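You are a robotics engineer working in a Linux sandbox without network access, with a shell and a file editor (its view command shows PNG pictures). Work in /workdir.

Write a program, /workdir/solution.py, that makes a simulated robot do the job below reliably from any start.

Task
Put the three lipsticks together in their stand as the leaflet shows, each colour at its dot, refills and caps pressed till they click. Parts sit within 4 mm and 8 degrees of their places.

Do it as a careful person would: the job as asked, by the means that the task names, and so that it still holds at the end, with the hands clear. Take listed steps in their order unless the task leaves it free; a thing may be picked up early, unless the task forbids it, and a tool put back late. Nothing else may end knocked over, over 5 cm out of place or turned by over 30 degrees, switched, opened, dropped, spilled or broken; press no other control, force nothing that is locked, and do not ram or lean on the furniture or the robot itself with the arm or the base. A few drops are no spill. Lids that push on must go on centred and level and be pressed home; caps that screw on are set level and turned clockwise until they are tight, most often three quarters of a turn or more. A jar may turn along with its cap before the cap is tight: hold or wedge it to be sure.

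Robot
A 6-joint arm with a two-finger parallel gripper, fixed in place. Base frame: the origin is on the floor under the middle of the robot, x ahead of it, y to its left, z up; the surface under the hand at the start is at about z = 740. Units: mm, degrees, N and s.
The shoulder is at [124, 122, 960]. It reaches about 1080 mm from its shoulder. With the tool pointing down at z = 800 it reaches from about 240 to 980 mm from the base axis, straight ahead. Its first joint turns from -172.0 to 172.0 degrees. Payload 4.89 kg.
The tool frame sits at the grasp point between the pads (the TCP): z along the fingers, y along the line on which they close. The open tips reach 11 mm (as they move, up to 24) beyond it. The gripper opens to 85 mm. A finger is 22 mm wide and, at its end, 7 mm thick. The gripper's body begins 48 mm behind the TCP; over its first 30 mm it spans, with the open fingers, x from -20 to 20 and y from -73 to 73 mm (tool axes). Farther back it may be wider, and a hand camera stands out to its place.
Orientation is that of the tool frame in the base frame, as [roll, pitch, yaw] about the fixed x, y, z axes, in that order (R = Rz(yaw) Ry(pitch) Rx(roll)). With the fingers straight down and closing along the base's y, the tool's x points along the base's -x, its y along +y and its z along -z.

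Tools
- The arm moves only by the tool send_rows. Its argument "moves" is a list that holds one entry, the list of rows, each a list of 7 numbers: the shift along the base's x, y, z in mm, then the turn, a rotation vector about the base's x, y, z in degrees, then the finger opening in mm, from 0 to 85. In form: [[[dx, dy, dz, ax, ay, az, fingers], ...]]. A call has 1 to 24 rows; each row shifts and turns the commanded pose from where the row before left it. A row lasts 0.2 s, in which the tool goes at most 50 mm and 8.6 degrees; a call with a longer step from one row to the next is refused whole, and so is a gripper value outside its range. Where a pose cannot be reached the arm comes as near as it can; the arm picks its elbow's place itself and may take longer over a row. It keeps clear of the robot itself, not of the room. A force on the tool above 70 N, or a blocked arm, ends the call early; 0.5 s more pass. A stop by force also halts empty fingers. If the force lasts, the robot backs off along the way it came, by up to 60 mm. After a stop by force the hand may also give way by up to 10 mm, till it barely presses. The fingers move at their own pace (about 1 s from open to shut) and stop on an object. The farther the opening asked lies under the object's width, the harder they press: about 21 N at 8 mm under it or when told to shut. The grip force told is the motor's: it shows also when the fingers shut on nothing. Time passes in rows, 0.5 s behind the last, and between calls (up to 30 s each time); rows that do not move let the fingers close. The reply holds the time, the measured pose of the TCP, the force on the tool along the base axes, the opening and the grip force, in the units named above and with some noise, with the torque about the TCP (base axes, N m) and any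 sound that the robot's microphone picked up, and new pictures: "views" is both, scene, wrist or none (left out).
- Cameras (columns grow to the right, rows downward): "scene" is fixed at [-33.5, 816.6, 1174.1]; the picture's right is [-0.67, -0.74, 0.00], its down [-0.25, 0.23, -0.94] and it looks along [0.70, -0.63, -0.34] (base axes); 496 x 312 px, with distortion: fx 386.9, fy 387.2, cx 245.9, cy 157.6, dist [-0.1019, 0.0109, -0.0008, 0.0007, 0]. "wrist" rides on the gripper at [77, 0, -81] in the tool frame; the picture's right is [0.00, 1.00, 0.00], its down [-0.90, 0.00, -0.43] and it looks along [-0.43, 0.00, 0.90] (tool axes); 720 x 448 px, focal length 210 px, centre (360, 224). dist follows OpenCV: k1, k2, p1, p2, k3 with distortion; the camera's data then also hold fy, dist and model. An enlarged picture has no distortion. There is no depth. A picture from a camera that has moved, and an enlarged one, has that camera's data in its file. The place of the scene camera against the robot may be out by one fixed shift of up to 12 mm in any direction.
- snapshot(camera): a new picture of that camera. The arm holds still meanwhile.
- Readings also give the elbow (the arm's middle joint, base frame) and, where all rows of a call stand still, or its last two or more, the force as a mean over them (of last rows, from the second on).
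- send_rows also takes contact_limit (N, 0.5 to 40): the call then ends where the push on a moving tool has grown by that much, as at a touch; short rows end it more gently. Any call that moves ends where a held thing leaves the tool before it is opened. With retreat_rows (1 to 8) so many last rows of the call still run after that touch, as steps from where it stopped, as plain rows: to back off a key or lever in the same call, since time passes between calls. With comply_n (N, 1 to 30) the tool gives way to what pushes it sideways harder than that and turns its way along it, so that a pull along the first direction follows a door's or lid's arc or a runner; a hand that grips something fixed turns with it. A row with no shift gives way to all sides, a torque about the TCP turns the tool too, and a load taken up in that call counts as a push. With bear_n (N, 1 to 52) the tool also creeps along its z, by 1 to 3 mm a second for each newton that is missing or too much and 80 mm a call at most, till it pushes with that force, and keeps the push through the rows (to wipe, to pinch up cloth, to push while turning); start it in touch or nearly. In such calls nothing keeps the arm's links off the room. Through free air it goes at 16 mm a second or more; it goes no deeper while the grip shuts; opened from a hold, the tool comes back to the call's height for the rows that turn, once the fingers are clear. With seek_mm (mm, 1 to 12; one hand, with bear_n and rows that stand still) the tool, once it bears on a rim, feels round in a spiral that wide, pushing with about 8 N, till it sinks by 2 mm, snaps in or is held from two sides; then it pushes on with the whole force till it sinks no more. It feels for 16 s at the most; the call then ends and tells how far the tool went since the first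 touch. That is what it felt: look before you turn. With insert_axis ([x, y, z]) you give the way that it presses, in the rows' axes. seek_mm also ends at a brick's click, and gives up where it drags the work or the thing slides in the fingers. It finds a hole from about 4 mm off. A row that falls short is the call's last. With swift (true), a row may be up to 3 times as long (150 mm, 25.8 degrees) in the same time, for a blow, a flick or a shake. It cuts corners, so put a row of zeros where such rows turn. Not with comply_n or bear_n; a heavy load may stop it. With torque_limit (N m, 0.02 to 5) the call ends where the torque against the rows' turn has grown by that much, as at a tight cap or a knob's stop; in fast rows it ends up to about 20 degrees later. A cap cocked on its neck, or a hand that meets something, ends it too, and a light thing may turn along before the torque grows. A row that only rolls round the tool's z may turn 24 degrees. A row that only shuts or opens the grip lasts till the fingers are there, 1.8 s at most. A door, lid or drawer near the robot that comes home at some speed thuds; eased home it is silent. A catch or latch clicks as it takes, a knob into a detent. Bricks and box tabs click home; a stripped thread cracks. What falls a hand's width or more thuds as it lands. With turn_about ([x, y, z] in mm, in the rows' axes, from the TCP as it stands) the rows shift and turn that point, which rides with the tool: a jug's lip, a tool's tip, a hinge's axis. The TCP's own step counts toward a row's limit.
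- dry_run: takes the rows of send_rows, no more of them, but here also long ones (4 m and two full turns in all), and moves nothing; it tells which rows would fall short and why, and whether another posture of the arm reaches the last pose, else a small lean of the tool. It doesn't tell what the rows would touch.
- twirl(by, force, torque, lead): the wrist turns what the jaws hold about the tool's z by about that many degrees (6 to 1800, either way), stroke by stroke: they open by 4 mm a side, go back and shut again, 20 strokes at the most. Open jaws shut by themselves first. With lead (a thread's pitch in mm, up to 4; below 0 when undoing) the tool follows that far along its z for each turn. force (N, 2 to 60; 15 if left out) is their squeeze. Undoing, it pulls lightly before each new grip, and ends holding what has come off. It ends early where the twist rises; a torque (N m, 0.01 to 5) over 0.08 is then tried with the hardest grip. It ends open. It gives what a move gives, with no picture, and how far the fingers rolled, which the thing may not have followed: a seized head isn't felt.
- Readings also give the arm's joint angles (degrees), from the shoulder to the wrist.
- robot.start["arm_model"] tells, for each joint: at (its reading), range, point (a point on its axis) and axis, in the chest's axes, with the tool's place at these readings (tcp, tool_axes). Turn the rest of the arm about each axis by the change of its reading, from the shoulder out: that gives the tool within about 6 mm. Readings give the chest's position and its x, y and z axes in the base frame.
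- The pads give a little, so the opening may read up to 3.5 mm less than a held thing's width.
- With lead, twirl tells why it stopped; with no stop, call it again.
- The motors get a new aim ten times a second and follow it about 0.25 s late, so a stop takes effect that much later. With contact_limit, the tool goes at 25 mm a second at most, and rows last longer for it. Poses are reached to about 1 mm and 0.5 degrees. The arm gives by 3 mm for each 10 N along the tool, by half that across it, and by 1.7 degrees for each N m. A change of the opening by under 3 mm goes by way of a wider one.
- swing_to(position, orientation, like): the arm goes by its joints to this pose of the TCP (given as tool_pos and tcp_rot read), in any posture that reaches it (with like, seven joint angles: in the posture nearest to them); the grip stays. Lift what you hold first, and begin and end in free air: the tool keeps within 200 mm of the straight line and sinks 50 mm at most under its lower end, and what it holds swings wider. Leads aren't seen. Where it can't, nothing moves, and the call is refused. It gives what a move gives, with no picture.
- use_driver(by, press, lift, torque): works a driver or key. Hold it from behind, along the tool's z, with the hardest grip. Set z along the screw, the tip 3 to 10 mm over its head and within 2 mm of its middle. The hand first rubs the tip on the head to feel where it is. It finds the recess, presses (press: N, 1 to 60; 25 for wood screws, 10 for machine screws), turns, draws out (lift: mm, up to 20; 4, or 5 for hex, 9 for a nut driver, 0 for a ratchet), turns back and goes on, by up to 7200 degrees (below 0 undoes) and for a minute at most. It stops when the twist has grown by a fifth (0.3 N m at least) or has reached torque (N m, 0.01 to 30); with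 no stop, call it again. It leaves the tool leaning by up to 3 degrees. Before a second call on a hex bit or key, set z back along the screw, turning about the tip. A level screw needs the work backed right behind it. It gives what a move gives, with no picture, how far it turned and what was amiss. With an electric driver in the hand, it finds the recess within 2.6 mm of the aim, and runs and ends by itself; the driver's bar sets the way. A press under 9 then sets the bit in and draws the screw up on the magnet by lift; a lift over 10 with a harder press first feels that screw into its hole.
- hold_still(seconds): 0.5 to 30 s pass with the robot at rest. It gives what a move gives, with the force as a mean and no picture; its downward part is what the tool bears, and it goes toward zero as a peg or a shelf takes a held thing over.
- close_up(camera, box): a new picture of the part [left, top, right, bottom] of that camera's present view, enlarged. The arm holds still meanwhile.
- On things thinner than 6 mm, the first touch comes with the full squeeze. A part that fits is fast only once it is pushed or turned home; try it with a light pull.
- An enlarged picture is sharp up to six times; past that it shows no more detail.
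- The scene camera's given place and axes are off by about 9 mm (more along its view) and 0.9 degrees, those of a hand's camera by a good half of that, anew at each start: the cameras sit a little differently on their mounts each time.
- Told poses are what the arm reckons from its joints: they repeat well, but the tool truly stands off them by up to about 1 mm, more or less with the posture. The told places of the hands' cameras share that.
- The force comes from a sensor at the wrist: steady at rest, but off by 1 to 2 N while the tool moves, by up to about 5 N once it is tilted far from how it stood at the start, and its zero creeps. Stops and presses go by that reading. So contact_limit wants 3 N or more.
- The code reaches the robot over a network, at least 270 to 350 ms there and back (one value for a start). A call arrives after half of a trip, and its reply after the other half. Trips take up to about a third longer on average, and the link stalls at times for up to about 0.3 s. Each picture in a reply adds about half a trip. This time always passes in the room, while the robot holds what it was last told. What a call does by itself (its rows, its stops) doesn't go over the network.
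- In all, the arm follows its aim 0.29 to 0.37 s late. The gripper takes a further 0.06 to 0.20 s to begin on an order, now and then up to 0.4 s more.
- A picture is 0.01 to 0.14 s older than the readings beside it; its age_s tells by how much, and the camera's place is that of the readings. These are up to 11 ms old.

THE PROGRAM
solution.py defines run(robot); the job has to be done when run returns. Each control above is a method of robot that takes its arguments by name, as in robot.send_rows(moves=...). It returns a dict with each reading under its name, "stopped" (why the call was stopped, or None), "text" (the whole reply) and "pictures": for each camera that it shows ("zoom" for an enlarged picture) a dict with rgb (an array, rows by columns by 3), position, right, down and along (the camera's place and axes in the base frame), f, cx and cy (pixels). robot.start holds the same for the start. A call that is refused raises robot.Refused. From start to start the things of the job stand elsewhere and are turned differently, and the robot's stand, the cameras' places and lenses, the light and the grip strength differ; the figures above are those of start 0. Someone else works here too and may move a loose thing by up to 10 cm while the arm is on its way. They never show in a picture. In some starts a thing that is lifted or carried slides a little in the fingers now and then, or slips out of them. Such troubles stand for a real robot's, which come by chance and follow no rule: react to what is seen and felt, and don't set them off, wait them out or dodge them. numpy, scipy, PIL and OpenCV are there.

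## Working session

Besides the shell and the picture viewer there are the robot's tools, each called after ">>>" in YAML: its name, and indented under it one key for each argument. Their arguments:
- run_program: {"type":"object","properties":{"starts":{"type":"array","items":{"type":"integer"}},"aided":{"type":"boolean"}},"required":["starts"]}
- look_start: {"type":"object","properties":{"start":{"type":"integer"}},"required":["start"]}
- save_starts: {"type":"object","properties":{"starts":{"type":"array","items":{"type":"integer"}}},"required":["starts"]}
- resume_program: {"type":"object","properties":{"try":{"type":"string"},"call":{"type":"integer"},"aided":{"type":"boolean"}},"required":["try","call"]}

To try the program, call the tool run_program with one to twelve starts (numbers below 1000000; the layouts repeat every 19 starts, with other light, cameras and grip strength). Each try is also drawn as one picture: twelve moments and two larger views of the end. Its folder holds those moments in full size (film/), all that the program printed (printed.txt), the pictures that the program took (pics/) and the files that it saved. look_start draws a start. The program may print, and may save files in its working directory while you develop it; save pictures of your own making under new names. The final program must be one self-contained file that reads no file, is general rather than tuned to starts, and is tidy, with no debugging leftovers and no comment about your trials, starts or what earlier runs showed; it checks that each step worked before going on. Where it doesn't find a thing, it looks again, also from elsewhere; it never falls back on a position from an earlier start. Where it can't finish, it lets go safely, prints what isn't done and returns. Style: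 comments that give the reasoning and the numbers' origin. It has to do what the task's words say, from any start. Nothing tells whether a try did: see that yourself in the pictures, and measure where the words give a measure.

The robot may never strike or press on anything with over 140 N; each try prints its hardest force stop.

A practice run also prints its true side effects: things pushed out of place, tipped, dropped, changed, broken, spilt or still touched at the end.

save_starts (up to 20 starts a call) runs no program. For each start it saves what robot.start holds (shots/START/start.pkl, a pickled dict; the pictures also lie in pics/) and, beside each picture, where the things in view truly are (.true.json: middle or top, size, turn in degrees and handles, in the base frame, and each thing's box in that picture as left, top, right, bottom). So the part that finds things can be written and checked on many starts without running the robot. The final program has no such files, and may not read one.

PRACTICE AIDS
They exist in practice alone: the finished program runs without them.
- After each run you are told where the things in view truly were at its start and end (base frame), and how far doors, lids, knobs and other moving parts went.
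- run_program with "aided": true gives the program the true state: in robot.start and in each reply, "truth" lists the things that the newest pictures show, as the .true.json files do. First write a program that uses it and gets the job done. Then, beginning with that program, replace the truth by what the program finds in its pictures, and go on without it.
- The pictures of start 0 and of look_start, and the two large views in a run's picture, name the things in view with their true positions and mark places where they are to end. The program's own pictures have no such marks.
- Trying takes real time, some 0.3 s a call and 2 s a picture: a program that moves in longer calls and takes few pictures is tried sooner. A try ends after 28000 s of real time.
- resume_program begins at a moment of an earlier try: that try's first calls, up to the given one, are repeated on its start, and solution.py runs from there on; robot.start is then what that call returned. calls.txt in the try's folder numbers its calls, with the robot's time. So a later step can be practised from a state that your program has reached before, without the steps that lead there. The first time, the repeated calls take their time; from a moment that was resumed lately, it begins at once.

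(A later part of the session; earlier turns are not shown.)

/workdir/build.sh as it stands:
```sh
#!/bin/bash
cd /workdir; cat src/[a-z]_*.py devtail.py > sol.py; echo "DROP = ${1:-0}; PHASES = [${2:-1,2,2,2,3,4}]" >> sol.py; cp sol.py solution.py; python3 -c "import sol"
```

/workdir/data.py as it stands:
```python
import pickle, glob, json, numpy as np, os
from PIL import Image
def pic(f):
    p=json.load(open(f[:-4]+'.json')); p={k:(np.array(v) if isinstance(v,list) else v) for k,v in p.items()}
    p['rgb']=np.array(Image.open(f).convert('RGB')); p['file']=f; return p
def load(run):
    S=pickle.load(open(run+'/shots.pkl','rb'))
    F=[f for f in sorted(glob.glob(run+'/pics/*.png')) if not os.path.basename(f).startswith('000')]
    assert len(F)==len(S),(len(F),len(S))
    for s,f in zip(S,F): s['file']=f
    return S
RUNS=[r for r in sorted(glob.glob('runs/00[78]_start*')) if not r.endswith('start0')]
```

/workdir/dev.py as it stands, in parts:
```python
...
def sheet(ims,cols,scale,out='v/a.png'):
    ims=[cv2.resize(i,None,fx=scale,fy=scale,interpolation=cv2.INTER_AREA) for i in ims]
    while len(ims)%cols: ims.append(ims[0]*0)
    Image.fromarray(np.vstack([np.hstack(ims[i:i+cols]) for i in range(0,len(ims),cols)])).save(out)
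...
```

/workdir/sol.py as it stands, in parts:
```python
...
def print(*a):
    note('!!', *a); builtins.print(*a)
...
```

>>> run_program:
  starts: [100,101,102,103,104,105,106,107,108,109]

```text
start 100: the program ran to its end; ended at 304 s after 198 calls; force stops 0; side effects: none; picture: runs/026_start100/film.png
truly, at the start (base frame, mm): lipstick stand middle [667.0, 345.0, 752.0], turned -104.0 degrees; red lipstick case middle [551.0, 382.0, 758.0], turned -52.0 degrees; orange lipstick case middle [758.0, 391.0, 758.0], turned -53.0 degrees; purple lipstick case middle [779.0, 76.0, 758.0], turned 150.0 degrees; red refill middle [703.0, 560.0, 777.0], turned 91.0 degrees; clear cap middle [531.0, 615.0, 762.0], turned -158.0 degrees; orange refill middle [704.0, 500.0, 777.0], turned 91.0 degrees; clear cap middle [650.0, 482.0, 766.0], turned 88.0 degrees; purple refill middle [702.0, 620.0, 777.0], turned 91.0 degrees; clear cap middle [640.0, 60.0, 766.0], turned 82.0 degrees; refill tray middle [663.0, 559.0, 751.0], turned -89.0 degrees; lipstick leaflet middle [896.0, 371.0, 873.0], turned -92.0 degrees
truly, at the end (base frame, mm): lipstick stand middle [667.0, 345.0, 752.0], turned -104.0 degrees; red lipstick case middle [685.0, 397.0, 766.0], turned -57.0 degrees; orange lipstick case middle [672.0, 344.0, 766.0], turned -38.0 degrees; purple lipstick case middle [658.0, 290.0, 766.0], turned 170.0 degrees; red refill middle [685.0, 397.0, 789.0], turned 82.0 degrees; clear cap middle [671.0, 344.0, 807.0], turned 179.0 degrees; orange refill middle [671.0, 344.0, 789.0], turned 83.0 degrees; clear cap middle [685.0, 397.0, 807.0], turned 65.0 degrees; purple refill middle [658.0, 290.0, 789.0], turned 73.0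 degrees; clear cap middle [658.0, 290.0, 807.0], turned 103.0 degrees; lipstick leaflet middle [896.0, 371.0, 873.0], turned -92.0 degrees; refill tray middle [663.0, 559.0, 751.0], turned -89.0 degrees; lipstick case tray middle [604.0, 60.0, 745.0], turned -83.0 degrees

start 101: the program ran to its end; ended at 344 s after 205 calls; force stops 0; side effects: none; picture: runs/026_start101/film.png
truly, at the start (base frame, mm): lipstick stand middle [469.0, 520.0, 752.0], turned -103.0 degrees; red lipstick case middle [857.0, 593.0, 758.0], turned -155.0 degrees; orange lipstick case middle [327.0, 528.0, 758.0], turned -37.0 degrees; purple lipstick case middle [755.0, 621.0, 762.0], turned -5.0 degrees; red refill middle [143.0, 637.0, 777.0], turned 178.0 degrees; clear cap middle [108.0, 591.0, 766.0], turned -111.0 degrees; orange refill middle [203.0, 634.0, 777.0], turned 178.0 degrees; clear cap middle [275.0, 487.0, 762.0], turned -109.0 degrees; purple refill middle [83.0, 639.0, 777.0], turned 178.0 degrees; clear cap middle [591.0, 720.0, 762.0], turned 95.0 degrees
truly, at the end (base frame, mm): lipstick stand middle [469.0, 520.0, 752.0], turned -103.0 degrees; red lipstick case middle [485.0, 572.0, 766.0], turned -150.0 degrees; orange lipstick case middle [473.0, 519.0, 766.0], turned -49.0 degrees; purple lipstick case middle [460.0, 465.0, 766.0], turned -21.0 degrees; red refill middle [485.0, 572.0, 789.0], turned 152.0 degrees; clear cap middle [473.0, 519.0, 807.0], turned -145.0 degrees; orange refill middle [473.0, 519.0, 789.0], turned -163.0 degrees; clear cap middle [460.0, 465.0, 807.0], turned -125.0 degrees; purple refill middle [460.0, 465.0, 789.0], turned 94.0 degrees; clear cap middle [485.0, 572.0, 807.0],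 turned 65.0 degrees; lipstick case tray middle [670.0, 582.0, 745.0], turned -1.0 degrees; lipstick leaflet middle [334.0, 826.0, 873.0], turned -4.0 degrees; refill tray middle [142.0, 597.0, 751.0], turned -2.0 degrees

start 102: the program ran to its end; ended at 338 s after 203 calls; force stops 0; side effects: none; picture: runs/026_start102/film.png
truly, at the start (base frame, mm): lipstick stand middle [499.0, -340.0, 752.0], turned 170.0 degrees; red lipstick case middle [637.0, -268.0, 758.0], turned -36.0 degrees; orange lipstick case middle [650.0, -386.0, 758.0], turned -167.0 degrees; purple lipstick case middle [714.0, -356.0, 758.0], turned -64.0 degrees; red refill middle [677.0, -73.0, 777.0], turned 95.0 degrees; clear cap middle [633.0, -58.0, 766.0], turned 180.0 degrees; orange refill middle [682.0, -133.0, 777.0], turned 95.0 degrees; clear cap middle [459.0, -88.0, 762.0], turned 157.0 degrees; purple refill middle [672.0, -13.0, 777.0], turned 95.0 degrees; clear cap middle [665.0, -526.0, 766.0], turned -34.0 degrees; refill tray middle [637.0, -76.0, 751.0], turned -85.0 degrees
truly, at the end (base frame, mm): lipstick stand middle [499.0, -340.0, 752.0], turned 170.0 degrees; red lipstick case middle [553.0, -354.0, 766.0], turned -47.0 degrees; orange lipstick case middle [498.0, -344.0, 766.0], turned -157.0 degrees; purple lipstick case middle [444.0, -335.0, 766.0], turned -53.0 degrees; red refill middle [553.0, -354.0, 789.0], turned 66.0 degrees; clear cap middle [498.0, -344.0, 807.0], turned 148.0 degrees; orange refill middle [498.0, -344.0, 789.0], turned 98.0 degrees; clear cap middle [553.0, -354.0, 807.0], turned 133.0 degrees; purple refill middle [444.0, -335.0, 789.0], turned 100.0 degrees; clear cap middle [444.0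, -335.0, 807.0], turned -31.0 degrees; lipstick case tray middle [577.0, -573.0, 745.0], turned -112.0 degrees; lipstick leaflet middle [850.0, -284.0, 873.0], turned -90.0 degrees; refill tray middle [637.0, -76.0, 751.0], turned -85.0 degrees

start 103: the program ran to its end; ended at 323 s after 198 calls; force stops 0; side effects: none; picture: runs/026_start103/film.png
truly, at the start (base frame, mm): lipstick stand middle [552.0, 337.0, 752.0], turned 177.0 degrees; red lipstick case middle [597.0, -28.0, 762.0], turned -140.0 degrees; orange lipstick case middle [700.0, 228.0, 758.0], turned -11.0 degrees; purple lipstick case middle [586.0, 115.0, 762.0], turned 0.0 degrees; red refill middle [665.0, 524.0, 777.0], turned 100.0 degrees; clear cap middle [491.0, 543.0, 762.0], turned -101.0 degrees; orange refill middle [676.0, 465.0, 777.0], turned 100.0 degrees; clear cap middle [471.0, 452.0, 762.0], turned 84.0 degrees; purple refill middle [654.0, 583.0, 777.0], turned 100.0 degrees; clear cap middle [719.0, -24.0, 762.0], turned -145.0 degrees
truly, at the end (base frame, mm): lipstick stand middle [552.0, 337.0, 752.0], turned 177.0 degrees; red lipstick case middle [607.0, 329.0, 766.0], turned -106.0 degrees; orange lipstick case middle [552.0, 333.0, 766.0], turned 12.0 degrees; purple lipstick case middle [496.0, 335.0, 766.0], turned 25.0 degrees; red refill middle [607.0, 329.0, 789.0], turned 91.0 degrees; clear cap middle [552.0, 333.0, 807.0], turned -119.0 degrees; orange refill middle [552.0, 333.0, 789.0], turned 63.0 degrees; clear cap middle [607.0, 329.0, 807.0], turned 67.0 degrees; purple refill middle [496.0, 335.0, 789.0], turned 78.0 degrees; clear cap middle [496.0, 335.0, 807.0], turned -106.0 degrees; lipstick leaflet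 middle [847.0, 264.0, 873.0], turned -92.0 degrees; refill tray middle [625.0, 516.0, 751.0], turned -80.0 degrees; lipstick case tray middle [589.0, 38.0, 745.0], turned -91.0 degrees

start 104: the program ran to its end; ended at 315 s after 196 calls; force stops 0; side effects: none; picture: runs/026_start104/film.png
truly, at the start (base frame, mm): lipstick stand middle [586.0, 218.0, 752.0], turned 83.0 degrees; red lipstick case middle [654.0, -130.0, 758.0], turned -177.0 degrees; orange lipstick case middle [490.0, 216.0, 758.0], turned -117.0 degrees; purple lipstick case middle [611.0, 51.0, 762.0], turned 67.0 degrees; red refill middle [635.0, 469.0, 777.0], turned 89.0 degrees; clear cap middle [587.0, 494.0, 766.0], turned -164.0 degrees; orange refill middle [634.0, 409.0, 777.0], turned 89.0 degrees; clear cap middle [537.0, 351.0, 762.0], turned 142.0 degrees; purple refill middle [636.0, 529.0, 777.0], turned 89.0 degrees; clear cap middle [664.0, 178.0, 762.0], turned -144.0 degrees; refill tray middle [595.0, 470.0, 751.0], turned -91.0 degrees
truly, at the end (base frame, mm): lipstick stand middle [586.0, 218.0, 752.0], turned 83.0 degrees; red lipstick case middle [575.0, 164.0, 766.0], turned -132.0 degrees; orange lipstick case middle [582.0, 219.0, 766.0], turned -108.0 degrees; purple lipstick case middle [589.0, 273.0, 766.0], turned 90.0 degrees; red refill middle [575.0, 164.0, 789.0], turned 113.0 degrees; clear cap middle [582.0, 219.0, 807.0], turned -170.0 degrees; orange refill middle [582.0, 219.0, 789.0], turned 91.0 degrees; clear cap middle [575.0, 164.0, 807.0], turned 168.0 degrees; purple refill middle [589.0, 273.0, 789.0], turned 74.0 degrees; clear cap middle [589.0, 273.0, 807.0], turned -133.0 degrees; lipstick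 case tray middle [605.0, 5.0, 745.0], turned -91.0 degrees; lipstick leaflet middle [833.0, 231.0, 873.0], turned -83.0 degrees; refill tray middle [595.0, 470.0, 751.0], turned -91.0 degrees

start 105: the program ran to its end; ended at 93 s after 53 calls; force stops 0; side effects: none; picture: runs/026_start105/film.png
truly, at the start (base frame, mm): lipstick stand middle [451.0, 473.0, 752.0], turned -134.0 degrees; red lipstick case middle [602.0, 549.0, 758.0], turned 8.0 degrees; orange lipstick case middle [687.0, 189.0, 758.0], turned -150.0 degrees; purple lipstick case middle [499.0, 594.0, 758.0], turned -29.0 degrees; red refill middle [370.0, 740.0, 777.0], turned 135.0 degrees; clear cap middle [284.0, 723.0, 766.0], turned 74.0 degrees; orange refill middle [412.0, 698.0, 777.0], turned 135.0 degrees; clear cap middle [284.0, 630.0, 762.0], turned -83.0 degrees; purple refill middle [327.0, 783.0, 777.0], turned 135.0 degrees; clear cap middle [700.0, 334.0, 766.0], turned -170.0 degrees
truly, at the end (base frame, mm): lipstick stand middle [451.0, 473.0, 752.0], turned -134.0 degrees; red lipstick case middle [602.0, 549.0, 758.0], turned 8.0 degrees; orange lipstick case middle [687.0, 189.0, 758.0], turned -150.0 degrees; purple lipstick case middle [499.0, 594.0, 758.0], turned -29.0 degrees; red refill middle [370.0, 740.0, 777.0], turned 135.0 degrees; clear cap middle [284.0, 723.0, 766.0], turned 74.0 degrees; orange refill middle [412.0, 698.0, 777.0], turned 135.0 degrees; clear cap middle [284.0, 630.0, 762.0], turned -83.0 degrees; purple refill middle [327.0, 783.0, 777.0], turned 135.0 degrees; clear cap middle [700.0, 334.0, 766.0], turned -170.0 degrees; lipstick case tray middle [637.0, 363.0, 745.0], turned -42.0 degrees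; lipstick leaflet middle [670.0, 720.0, 873.0], turned -37.0 degrees; refill tray middle [342.0, 712.0, 751.0], turned -45.0 degrees
Not finished, as the hand camera could not be calibrated on the stand.  Not in the stand: case (purple), case (orange), case (red), refill (purple), refill (orange), refill (red), cap (purple), cap (orange), cap (red).

start 106: the program ran to its end; ended at 356 s after 215 calls; force stops 0; side effects: none; picture: runs/026_start106/film.png
truly, at the start (base frame, mm): lipstick stand middle [560.0, 326.0, 752.0], turned -175.0 degrees; red lipstick case middle [653.0, 22.0, 762.0], turned 71.0 degrees; orange lipstick case middle [580.0, 427.0, 758.0], turned 41.0 degrees; purple lipstick case middle [547.0, 164.0, 762.0], turned -108.0 degrees; red refill middle [640.0, 566.0, 777.0], turned 92.0 degrees; clear cap middle [477.0, 513.0, 762.0], turned 139.0 degrees; orange refill middle [643.0, 506.0, 777.0], turned 92.0 degrees; clear cap middle [604.0, 516.0, 766.0], turned -47.0 degrees; purple refill middle [638.0, 626.0, 777.0], turned 92.0 degrees; clear cap middle [715.0, 338.0, 762.0], turned -8.0 degrees
truly, at the end (base frame, mm): lipstick stand middle [560.0, 326.0, 752.0], turned -175.0 degrees; red lipstick case middle [616.0, 326.0, 766.0], turned 99.0 degrees; orange lipstick case middle [561.0, 321.0, 766.0], turned 35.0 degrees; purple lipstick case middle [506.0, 317.0, 766.0], turned -84.0 degrees; red refill middle [616.0, 326.0, 789.0], turned 79.0 degrees; clear cap middle [506.0, 317.0, 807.0], turned 123.0 degrees; orange refill middle [561.0, 321.0, 789.0], turned 174.0 degrees; clear cap middle [561.0, 321.0, 807.0], turned -58.0 degrees; purple refill middle [506.0, 317.0, 789.0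], turned 81.0 degrees; clear cap middle [616.0, 326.0, 807.0], turned -4.0 degrees; lipstick leaflet middle [852.0, 360.0, 873.0], turned -90.0 degrees; refill tray middle [600.0, 564.0, 751.0], turned -88.0 degrees; lipstick case tray middle [584.0, 83.0, 745.0], turned -90.0 degrees
The case for the purple lipstick: it is not where it was.

start 107: the program ran to its end; ended at 348 s after 204 calls; force stops 0; side effects: none; picture: runs/026_start107/film.png
truly, at the start (base frame, mm): lipstick stand middle [583.0, 288.0, 752.0], turned 120.0 degrees; red lipstick case middle [553.0, -93.0, 758.0], turned -157.0 degrees; orange lipstick case middle [616.0, 143.0, 762.0], turned -175.0 degrees; purple lipstick case middle [506.0, 135.0, 758.0], turned -75.0 degrees; red refill middle [704.0, 528.0, 777.0], turned 87.0 degrees; clear cap middle [494.0, 454.0, 762.0], turned -148.0 degrees; orange refill middle [700.0, 468.0, 777.0], turned 87.0 degrees; clear cap middle [543.0, 511.0, 762.0], turned -23.0 degrees; purple refill middle [707.0, 587.0, 777.0], turned 87.0 degrees; clear cap middle [726.0, -25.0, 766.0], turned -143.0 degrees
truly, at the end (base frame, mm): lipstick stand middle [579.0, 288.0, 752.0], turned 121.0 degrees; red lipstick case middle [604.0, 238.0, 766.0], turned -155.0 degrees; orange lipstick case middle [575.0, 286.0, 766.0], turned 155.0 degrees; purple lipstick case middle [547.0, 332.0, 766.0], turned -55.0 degrees; red refill middle [604.0, 238.0, 789.0], turned 26.0 degrees; clear cap middle [604.0, 238.0, 807.0], turned 159.0 degrees; orange refill middle [575.0, 286.0, 789.0], turned 19.0 degrees; clear cap middle [575.0, 286.0, 807.0], turned -86.0 degrees; purple refill middle [547.0, 332.0, 789.0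], turned 35.0 degrees; clear cap middle [547.0, 332.0, 807.0], turned -107.0 degrees; lipstick case tray middle [659.0, 58.0, 745.0], turned -92.0 degrees; lipstick leaflet middle [899.0, 354.0, 873.0], turned -82.0 degrees; refill tray middle [664.0, 530.0, 751.0], turned -93.0 degrees

start 108: the program ran to its end; ended at 301 s after 193 calls; force stops 0; side effects: none; picture: runs/026_start108/film.png
truly, at the start (base frame, mm): lipstick stand middle [561.0, 157.0, 752.0], turned 5.0 degrees; red lipstick case middle [508.0, -45.0, 758.0], turned -113.0 degrees; orange lipstick case middle [744.0, 145.0, 758.0], turned 125.0 degrees; purple lipstick case middle [540.0, 262.0, 758.0], turned -9.0 degrees; red refill middle [695.0, 441.0, 777.0], turned 93.0 degrees; clear cap middle [632.0, 517.0, 766.0], turned -160.0 degrees; orange refill middle [699.0, 381.0, 777.0], turned 93.0 degrees; clear cap middle [443.0, 434.0, 762.0], turned -78.0 degrees; purple refill middle [692.0, 501.0, 777.0], turned 93.0 degrees; clear cap middle [770.0, -119.0, 762.0], turned 133.0 degrees
truly, at the end (base frame, mm): lipstick stand middle [561.0, 157.0, 752.0], turned 5.0 degrees; red lipstick case middle [506.0, 157.0, 766.0], turned -90.0 degrees; orange lipstick case middle [561.0, 162.0, 766.0], turned 131.0 degrees; purple lipstick case middle [615.0, 166.0, 766.0], turned -11.0 degrees; red refill middle [506.0, 157.0, 789.0], turned 78.0 degrees; clear cap middle [561.0, 162.0, 807.0], turned 175.0 degrees; orange refill middle [561.0, 162.0, 789.0], turned 65.0 degrees; clear cap middle [506.0, 157.0, 807.0], turned -108.0 degrees; purple refill middle [615.0, 166.0, 789.0], turned 56.0 degrees; clear cap middle [615.0, 166.0, 807.0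], turned 163.0 degrees; lipstick case tray middle [645.0, -48.0, 745.0], turned -90.0 degrees; refill tray middle [656.0, 439.0, 751.0], turned -87.0 degrees; lipstick leaflet middle [892.0, 215.0, 873.0], turned -88.0 degrees

start 109: the program ran to its end; ended at 329 s after 211 calls; force stops 0; side effects: none; picture: runs/026_start109/film.png
truly, at the start (base frame, mm): lipstick stand middle [682.0, -29.0, 752.0], turned 160.0 degrees; red lipstick case middle [637.0, -393.0, 758.0], turned -167.0 degrees; orange lipstick case middle [589.0, 65.0, 758.0], turned -71.0 degrees; purple lipstick case middle [764.0, -163.0, 762.0], turned -43.0 degrees; red refill middle [718.0, 262.0, 777.0], turned 101.0 degrees; clear cap middle [667.0, 293.0, 766.0], turned 165.0 degrees; orange refill middle [729.0, 203.0, 777.0], turned 101.0 degrees; clear cap middle [677.0, 199.0, 766.0], turned -53.0 degrees; purple refill middle [707.0, 321.0, 777.0], turned 101.0 degrees; clear cap middle [831.0, -296.0, 762.0], turned -159.0 degrees; refill tray middle [679.0, 254.0, 751.0], turned -79.0 degrees; lipstick leaflet middle [949.0, -6.0, 873.0], turned -81.0 degrees
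truly, at the end (base frame, mm): lipstick stand middle [682.0, -29.0, 752.0], turned 160.0 degrees; red lipstick case middle [732.0, -52.0, 766.0], turned -137.0 degrees; orange lipstick case middle [680.0, -33.0, 766.0], turned -67.0 degrees; purple lipstick case middle [628.0, -15.0, 766.0], turned -31.0 degrees; red refill middle [732.0, -52.0, 789.0], turned 75.0 degrees; clear cap middle [732.0, -52.0, 807.0], turned 135.0 degrees; orange refill middle [680.0, -33.0, 789.0], turned 141.0 degrees; clear cap middle [680.0, -33.0, 807.0], turned -74.0 degrees; purple refill middle [628.0, -15.0, 789.0], turned 43.0 degrees; clear cap middle [628.0, -15.0, 807.0], turned -139.0 degrees; lipstick leaflet middle [949.0, -6.0, 873.0], turned -81.0 degrees; lipstick case tray middle [695.0, -248.0, 745.0], turned -90.0 degrees; refill tray middle [679.0, 254.0, 751.0], turned -79.0 degrees
```

```bash
cd /workdir; ./build.sh; python3 -c "
from dev import *
F=sorted(glob.glob('runs/026_start105/pics/*.png'))
print(len(F),[os.path.basename(f)[:-4] for f in F][:22])
ims=[np.array(Image.open(f).convert('RGB')) for f in F if 'zoom' in f]
sheet(ims[:9],3,0.7)
"
```

```text
28 ['000_scene', '000_wrist', '003_wrist', '006_wrist', '008_wrist', '011_zoom', '012_zoom', '014_zoom', '017_zoom', '019_zoom', '022_zoom', '024_zoom', '027_zoom', '029_zoom', '032_zoom', '034_zoom', '037_zoom', '039_zoom', '042_zoom', '044_zoom', '047_zoom', '049_zoom']
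```

>>> run_program:
  starts: [105,107]
  aided: true

```text
start 105: the program ran to its end; ended at 94 s after 53 calls; force stops 0; side effects: none; picture: runs/027_start105/film.png
truly, at the start (base frame, mm): lipstick stand middle [451.0, 473.0, 752.0], turned -134.0 degrees; red lipstick case middle [602.0, 549.0, 758.0], turned 8.0 degrees; orange lipstick case middle [687.0, 189.0, 758.0], turned -150.0 degrees; purple lipstick case middle [499.0, 594.0, 758.0], turned -29.0 degrees; red refill middle [370.0, 740.0, 777.0], turned 135.0 degrees; clear cap middle [284.0, 723.0, 766.0], turned 74.0 degrees; orange refill middle [412.0, 698.0, 777.0], turned 135.0 degrees; clear cap middle [284.0, 630.0, 762.0], turned -83.0 degrees; purple refill middle [327.0, 783.0, 777.0], turned 135.0 degrees; clear cap middle [700.0, 334.0, 766.0], turned -170.0 degrees
truly, at the end (base frame, mm): lipstick stand middle [451.0, 473.0, 752.0], turned -134.0 degrees; red lipstick case middle [602.0, 549.0, 758.0], turned 8.0 degrees; orange lipstick case middle [687.0, 189.0, 758.0], turned -150.0 degrees; purple lipstick case middle [499.0, 594.0, 758.0], turned -29.0 degrees; red refill middle [370.0, 740.0, 777.0], turned 135.0 degrees; clear cap middle [284.0, 723.0, 766.0], turned 74.0 degrees; orange refill middle [412.0, 698.0, 777.0], turned 135.0 degrees; clear cap middle [284.0, 630.0, 762.0], turned -83.0 degrees; purple refill middle [327.0, 783.0, 777.0], turned 135.0 degrees; clear cap middle [700.0, 334.0, 766.0], turned -170.0 degrees; lipstick case tray middle [637.0, 363.0, 745.0], turned -42.0 degrees; lipstick leaflet middle [670.0, 720.0, 873.0], turned -37.0 degrees; refill tray middle [342.0, 712.0, 751.0], turned -45.0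 degrees
Not finished, as the hand camera could not be calibrated on the stand.  Not in the stand: case (purple), case (orange), case (red), refill (purple), refill (orange), refill (red), cap (purple), cap (orange), cap (red).

start 107: the program ran to its end; ended at 356 s after 213 calls; force stops 0; side effects: none; picture: runs/027_start107/film.png
truly, at the start (base frame, mm): lipstick stand middle [583.0, 288.0, 752.0], turned 120.0 degrees; red lipstick case middle [553.0, -93.0, 758.0], turned -157.0 degrees; orange lipstick case middle [616.0, 143.0, 762.0], turned -175.0 degrees; purple lipstick case middle [506.0, 135.0, 758.0], turned -75.0 degrees; red refill middle [704.0, 528.0, 777.0], turned 87.0 degrees; clear cap middle [494.0, 454.0, 762.0], turned -148.0 degrees; orange refill middle [700.0, 468.0, 777.0], turned 87.0 degrees; clear cap middle [543.0, 511.0, 762.0], turned -23.0 degrees; purple refill middle [707.0, 587.0, 777.0], turned 87.0 degrees; clear cap middle [726.0, -25.0, 766.0], turned -143.0 degrees
truly, at the end (base frame, mm): lipstick stand middle [583.0, 288.0, 752.0], turned 120.0 degrees; red lipstick case middle [607.0, 238.0, 766.0], turned -153.0 degrees; orange lipstick case middle [579.0, 286.0, 766.0], turned -116.0 degrees; purple lipstick case middle [552.0, 333.0, 766.0], turned -58.0 degrees; red refill middle [606.0, 238.0, 789.0], turned 26.0 degrees; clear cap middle [606.0, 238.0, 807.0], turned 159.0 degrees; orange refill middle [579.0, 286.0, 789.0], turned 20.0 degrees; clear cap middle [579.0, 286.0, 807.0], turned -86.0 degrees; purple refill middle [552.0, 333.0, 789.0], turned 109.0 degrees; clear cap middle [552.0, 333.0, 807.0], turned -107.0 degrees; lipstick case tray middle [659.0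, 58.0, 745.0], turned -92.0 degrees; lipstick leaflet middle [899.0, 354.0, 873.0], turned -82.0 degrees; refill tray middle [664.0, 530.0, 751.0], turned -93.0 degrees
```

View /workdir/v/a.png

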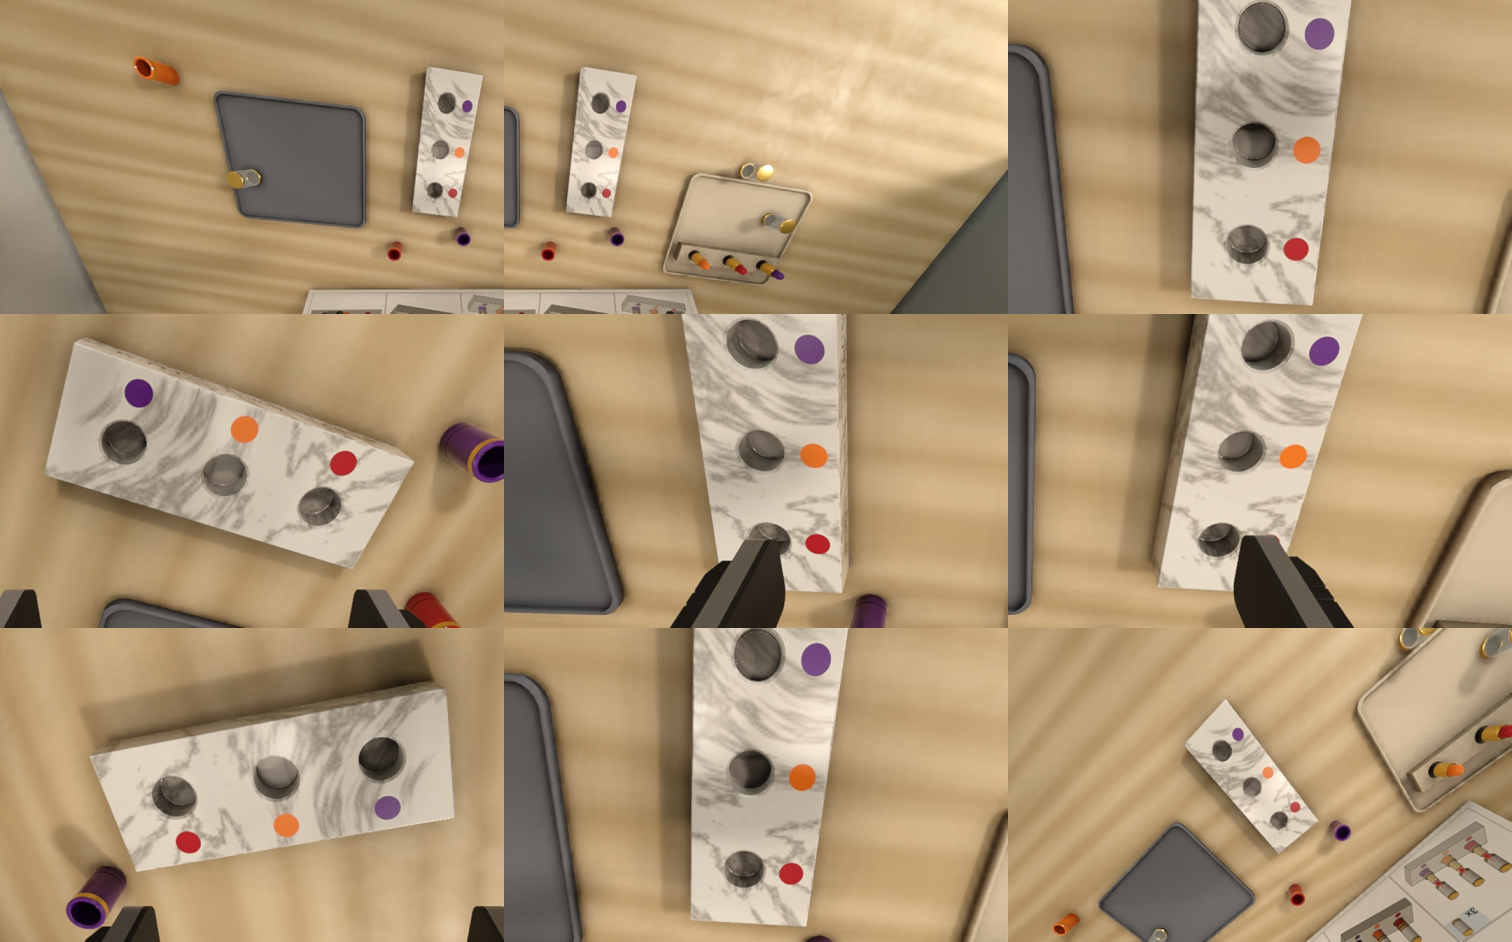

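```bash
cd /workdir && cat runs/027_start105/log.txt | cut -c1-220 | head -60 && cat src/d_stand.py
```

```text
  #1 send 1.40 [49.1, 632.9, 1130.4] F [-0.4, 0.1, -0.5] o 85.10    
  #2 send 3.20 [49.1, 632.9, 1130.2] F [0.0, -0.4, 0.4] o 85.10    
  #3 snap
  #4 send 6.70 [49.1, 632.9, 1130.3] F [-0.5, -0.1, -0.4] o 85.10    
  #5 snap
  #6 send 10.40 [49.1, 633.0, 1130.1] F [-0.1, -0.2, 0.2] o 85.10    
  #7 snap
leaflet [608.5  644.    53.14] 0.65
  #8 send 16.60 [519.6, 523.6, 1050.6] F [-1.0, -0.3, -0.2] o 85.10    
  #9 clos
  #10 clos
  #11 send 20.10 [459.6, 480.1, 964.0] F [0.5, 0.9, 0.4] o 85.10    
  #12 clos
  #13 send 23.90 [439.7, 457.3, 899.4] F [-0.5, 0.5, 0.1] o 85.10    
  #14 clos
  #15 send 27.60 [364.3, 507.4, 900.7] F [-0.3, 0.6, 0.2] o 85.10    
  #16 clos
  #17 send 30.40 [503.4, 391.8, 900.2] F [-1.1, 0.4, 0.4] o 85.10    
  #18 clos
  #19 send 34.20 [439.7, 457.2, 900.3] F [-0.5, 0.5, 0.2] o 85.10    
  #20 clos
  #21 send 37.90 [472.4, 494.7, 899.1] F [-0.6, -0.1, -0.1] o 85.10    
  #22 clos
mount [ -0.52  -2.1  -21.11  -0.13   0.13  -0.12] [ 451.11  473.47 -133.28] 0.41
  #23 send 41.80 [508.8, 484.4, 1050.7] F [-0.6, -0.1, 0.2] o 85.10    
  #24 clos
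  #25 send 45.00 [460.4, 474.0, 964.0] F [-0.2, 0.3, 0.4] o 85.10    
  #26 clos
  #27 send 48.70 [441.6, 450.3, 900.2] F [-0.3, -0.2, 0.3] o 85.10    
  #28 clos
  #29 send 52.40 [366.8, 500.7, 900.2] F [-0.3, -0.2, 0.4] o 85.10    
  #30 clos
  #31 send 55.20 [503.6, 384.2, 899.6] F [0.3, 0.4, 0.1] o 85.10    
  #32 clos
  #33 send 58.90 [441.8, 450.5, 899.8] F [-0.6, -0.3, -0.1] o 85.10    
  #34 clos
  #35 send 62.70 [473.9, 488.5, 900.0] F [-0.8, -0.1, 0.3] o 85.10    
  #36 clos
mount [  0.45  -1.64 -21.03   0.04   0.11  -0.26] [ 450.67  472.8  -133.73] 0.43
  #37 send 66.70 [511.2, 477.0, 1050.7] F [-0.7, 0.4, 0.4] o 85.10    
  #38 clos
  #39 send 69.90 [460.6, 472.6, 963.9] F [0.4, -0.2, 0.8] o 85.10    
  #40 clos
  #41 send 73.70 [441.8, 449.4, 899.4] F [-0.4, 0.0, 0.5] o 85.10    
  #42 clos
  #43 send 77.40 [366.8, 500.7, 901.0] F [-0.4, -0.5, 0.2] o 85.10    
  #44 clos
  #45 send 80.20 [503.5, 383.9, 899.6] F [-0.6, 0.0, -0.3] o 85.10    
  #46 clos
  #47 send 83.90 [441.5, 450.4, 901.1] F [-0.1, -0.1, 0.3] o 85.10    
  #48 clos
  #49 send 87.70 [474.4, 487.5, 899.6] F [-0.5, -0.6, -0.1] o 85.10    
  #50 clos
mount [ -5.03  -0.4  -20.25   0.21   1.21  -0.53] [ 450.83  473.54 -133.18] 0.47
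  #51 send 91.50 [510.7, 476.2, 1050.3] F [-0.7, -0.3, -0.1] o 85.10    
  #52 clos
  #53 send 93.70 [510.7, 476.3, 1050.2] F [-0.4, 0.4, 0.0] o 85.10    
!! Not finished, as the hand camera could not be calibrated on the stand.  Not in the stand: case (purple), case (orange), case (red), refill (purple), refill (orange), refill (red), cap (purple), cap (orange), cap (red)
END seated 0 clock 93.70 cpu 7.69


# ---------------------------------------------------------------------------------------------
# The stand.  Its pose is its middle and the yaw of its length; the dots lie on its -y side.
# ---------------------------------------------------------------------------------------------
@dataclass
class Stand:
    pose: np.ndarray
    order: tuple          # the dots' colours along its x

    def place(self, colour, y):
        x = DOT_PITCH * (self.order.index(colour) - 1)
        return at_height(self.pose, STAND_TOP) + turn(self.pose[2]) @ (x, y, 0)

    def dot(self, colour):
        return self.place(colour, DOT_Y)

    def hole(self, colour):
        return self.place(colour, HOLE_Y)


def dot_paint(views, colour, places):
    """The colour inside the dot and marble round it; a case or a lipstick has none round it."""
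    centres = at_height(places, STAND_TOP)[:, None]
    return (painted(views, centres + circle(DOT_RADIUS - 3, 5), colour)
            * painted(views, centres + circle(DOT_RADIUS + 3.5, 8), 'grey'))


def dot_score(views, colour, places, blur):
    rim = circle(DOT_RADIUS, 48)
    edges = edged(views, at_height(places, STAND_TOP)[:, None] + rim, unit(np.cross(UP, rim)), blur)
    return edges * (0.3 + 0.7 * np.sqrt(dot_paint(views, colour, places)))    # glare pales a dot


def find_dots(views, colour, places, count=1):
    """The centres of up to `count` dots of this colour near the given places, the best first."""
    found = []
    for place in peaks(places, dot_paint(views, colour, places), 10, count + 1):
        place, _ = climb(lambda near, size: dot_score(views, colour, near, max(2 * size, 0.5)),
                         place[:2], (1.6, 1.6), 7)
        score = dot_score(views, colour, place[None], 1.0)[0]
        if score > GOOD_DOT and all(apart(place, other) > 5 for other, _ in found):
            found.append((at_height(place, STAND_TOP), score))
    return [dot for dot, _ in sorted(found, key=lambda pair: -pair[1])[:count]]


def stand_outline(views, pose):
    """How well the edges of the top face and the rims of the holes fit."""
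    (x, y), along, rim = STAND_HALF, np.linspace(-0.9, 0.9, 12)[:, None], circle(HOLE_RADIUS, 16)
    lines = [((0, sign * y, 0) + along * (x, 0, 0), (1, 0, 0)) for sign in (-1, 1)]
    lines += [((sign * x, 0, 0) + along * (0, y, 0), (0, 1, 0)) for sign in (-1, 1)]
    lines += [(rim + (k * DOT_PITCH, HOLE_Y, 0), unit(np.cross(UP, rim))) for k in (-1, 0, 1)]
    return outlined(views, pose[None], lines, STAND_TOP, 2)[0]


def find_stand(views, places):
    """The stand, from three dots in a row in any order; None if they are not seen.

    The outline tells on which side of the dots the holes are.
    """
    dots = {colour: find_dots(views, colour, places, 3) for colour in COLOURS}
    best, best_fit = None, 0.1
    for order in itertools.permutations(COLOURS):
        for a, b, c in itertools.product(*(dots[colour] for colour in order)):
            # 6 mm allow for the scale that a camera misplaced by 8 mm sees.
            if abs(apart(a, c) - 2 * DOT_PITCH) > 6 or apart(a + c, 2 * b) > 6:
                continue
            yaw = heading(c - a)
            pose = np.append(((a + b + c) / 3 - turn(yaw) @ (0, DOT_Y, 0))[:2], yaw)
            fit = stand_outline(views, pose)
            if fit > best_fit:
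                best, best_fit = Stand(pose, order), fit
    return best


def dots_near(view, stand, reach):
    """The dots that this view shows within `reach` of where the stand has them, by colour."""
    return {colour: dot for colour in COLOURS
            for dot in find_dots([view], colour, square(stand.dot(colour), reach, 2))
            if apart(dot, stand.dot(colour)) < 1.5 * reach}


def fit_stand(stand, dots):
    """The stand moved onto the dots seen.  With a single dot it keeps its yaw."""
    def misses(pose):
        moved = Stand(pose, stand.order)
        return np.concatenate([(moved.dot(colour) - dot)[:2] for colour, dot in dots.items()]
                              + [0.1 * (pose[2:] - stand.pose[2])])
    return Stand(least_squares(misses, stand.pose, loss='soft_l1', f_scale=0.3).x, stand.order)


def fit_mount(views, stand):
    """The hand camera's true place on its mount, from the dots seen from several sides.

    Returns the camera's error (shift, turn), the stand, and the typical miss in mm.
    """
    seen = [(view, colour, view.project(dot))
            for view in views for colour, dot in dots_near(view, stand, 16).items()]

    def misses(x):
        moved = Stand(x[6:], stand.order)
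        for view in views:
            view.correct(x[:6])
        on_dots = [(view.project(moved.dot(colour)) - pixel) / view.scale(moved.dot(colour))
                   for view, colour, pixel in seen]
        # A dot is good to 0.15 mm; the mount is told to about 4 mm and half a degree.
        return np.concatenate([np.ravel(on_dots) / 0.15, x[:3] / 4, x[3:6] / 0.5])

    if len(seen) < 9:           # two readings for each of the nine unknowns
        return None, stand, np.inf
    fit = least_squares(misses, np.append(np.zeros(6), stand.pose), loss='soft_l1')
    fit = least_squares(misses, fit.x, loss='cauchy', f_scale=2)     # now without the outliers
    return fit.x[:6], Stand(fit.x[6:], stand.order), 0.15 * np.percentile(np.abs(fit.fun[:-6]), 75)
```

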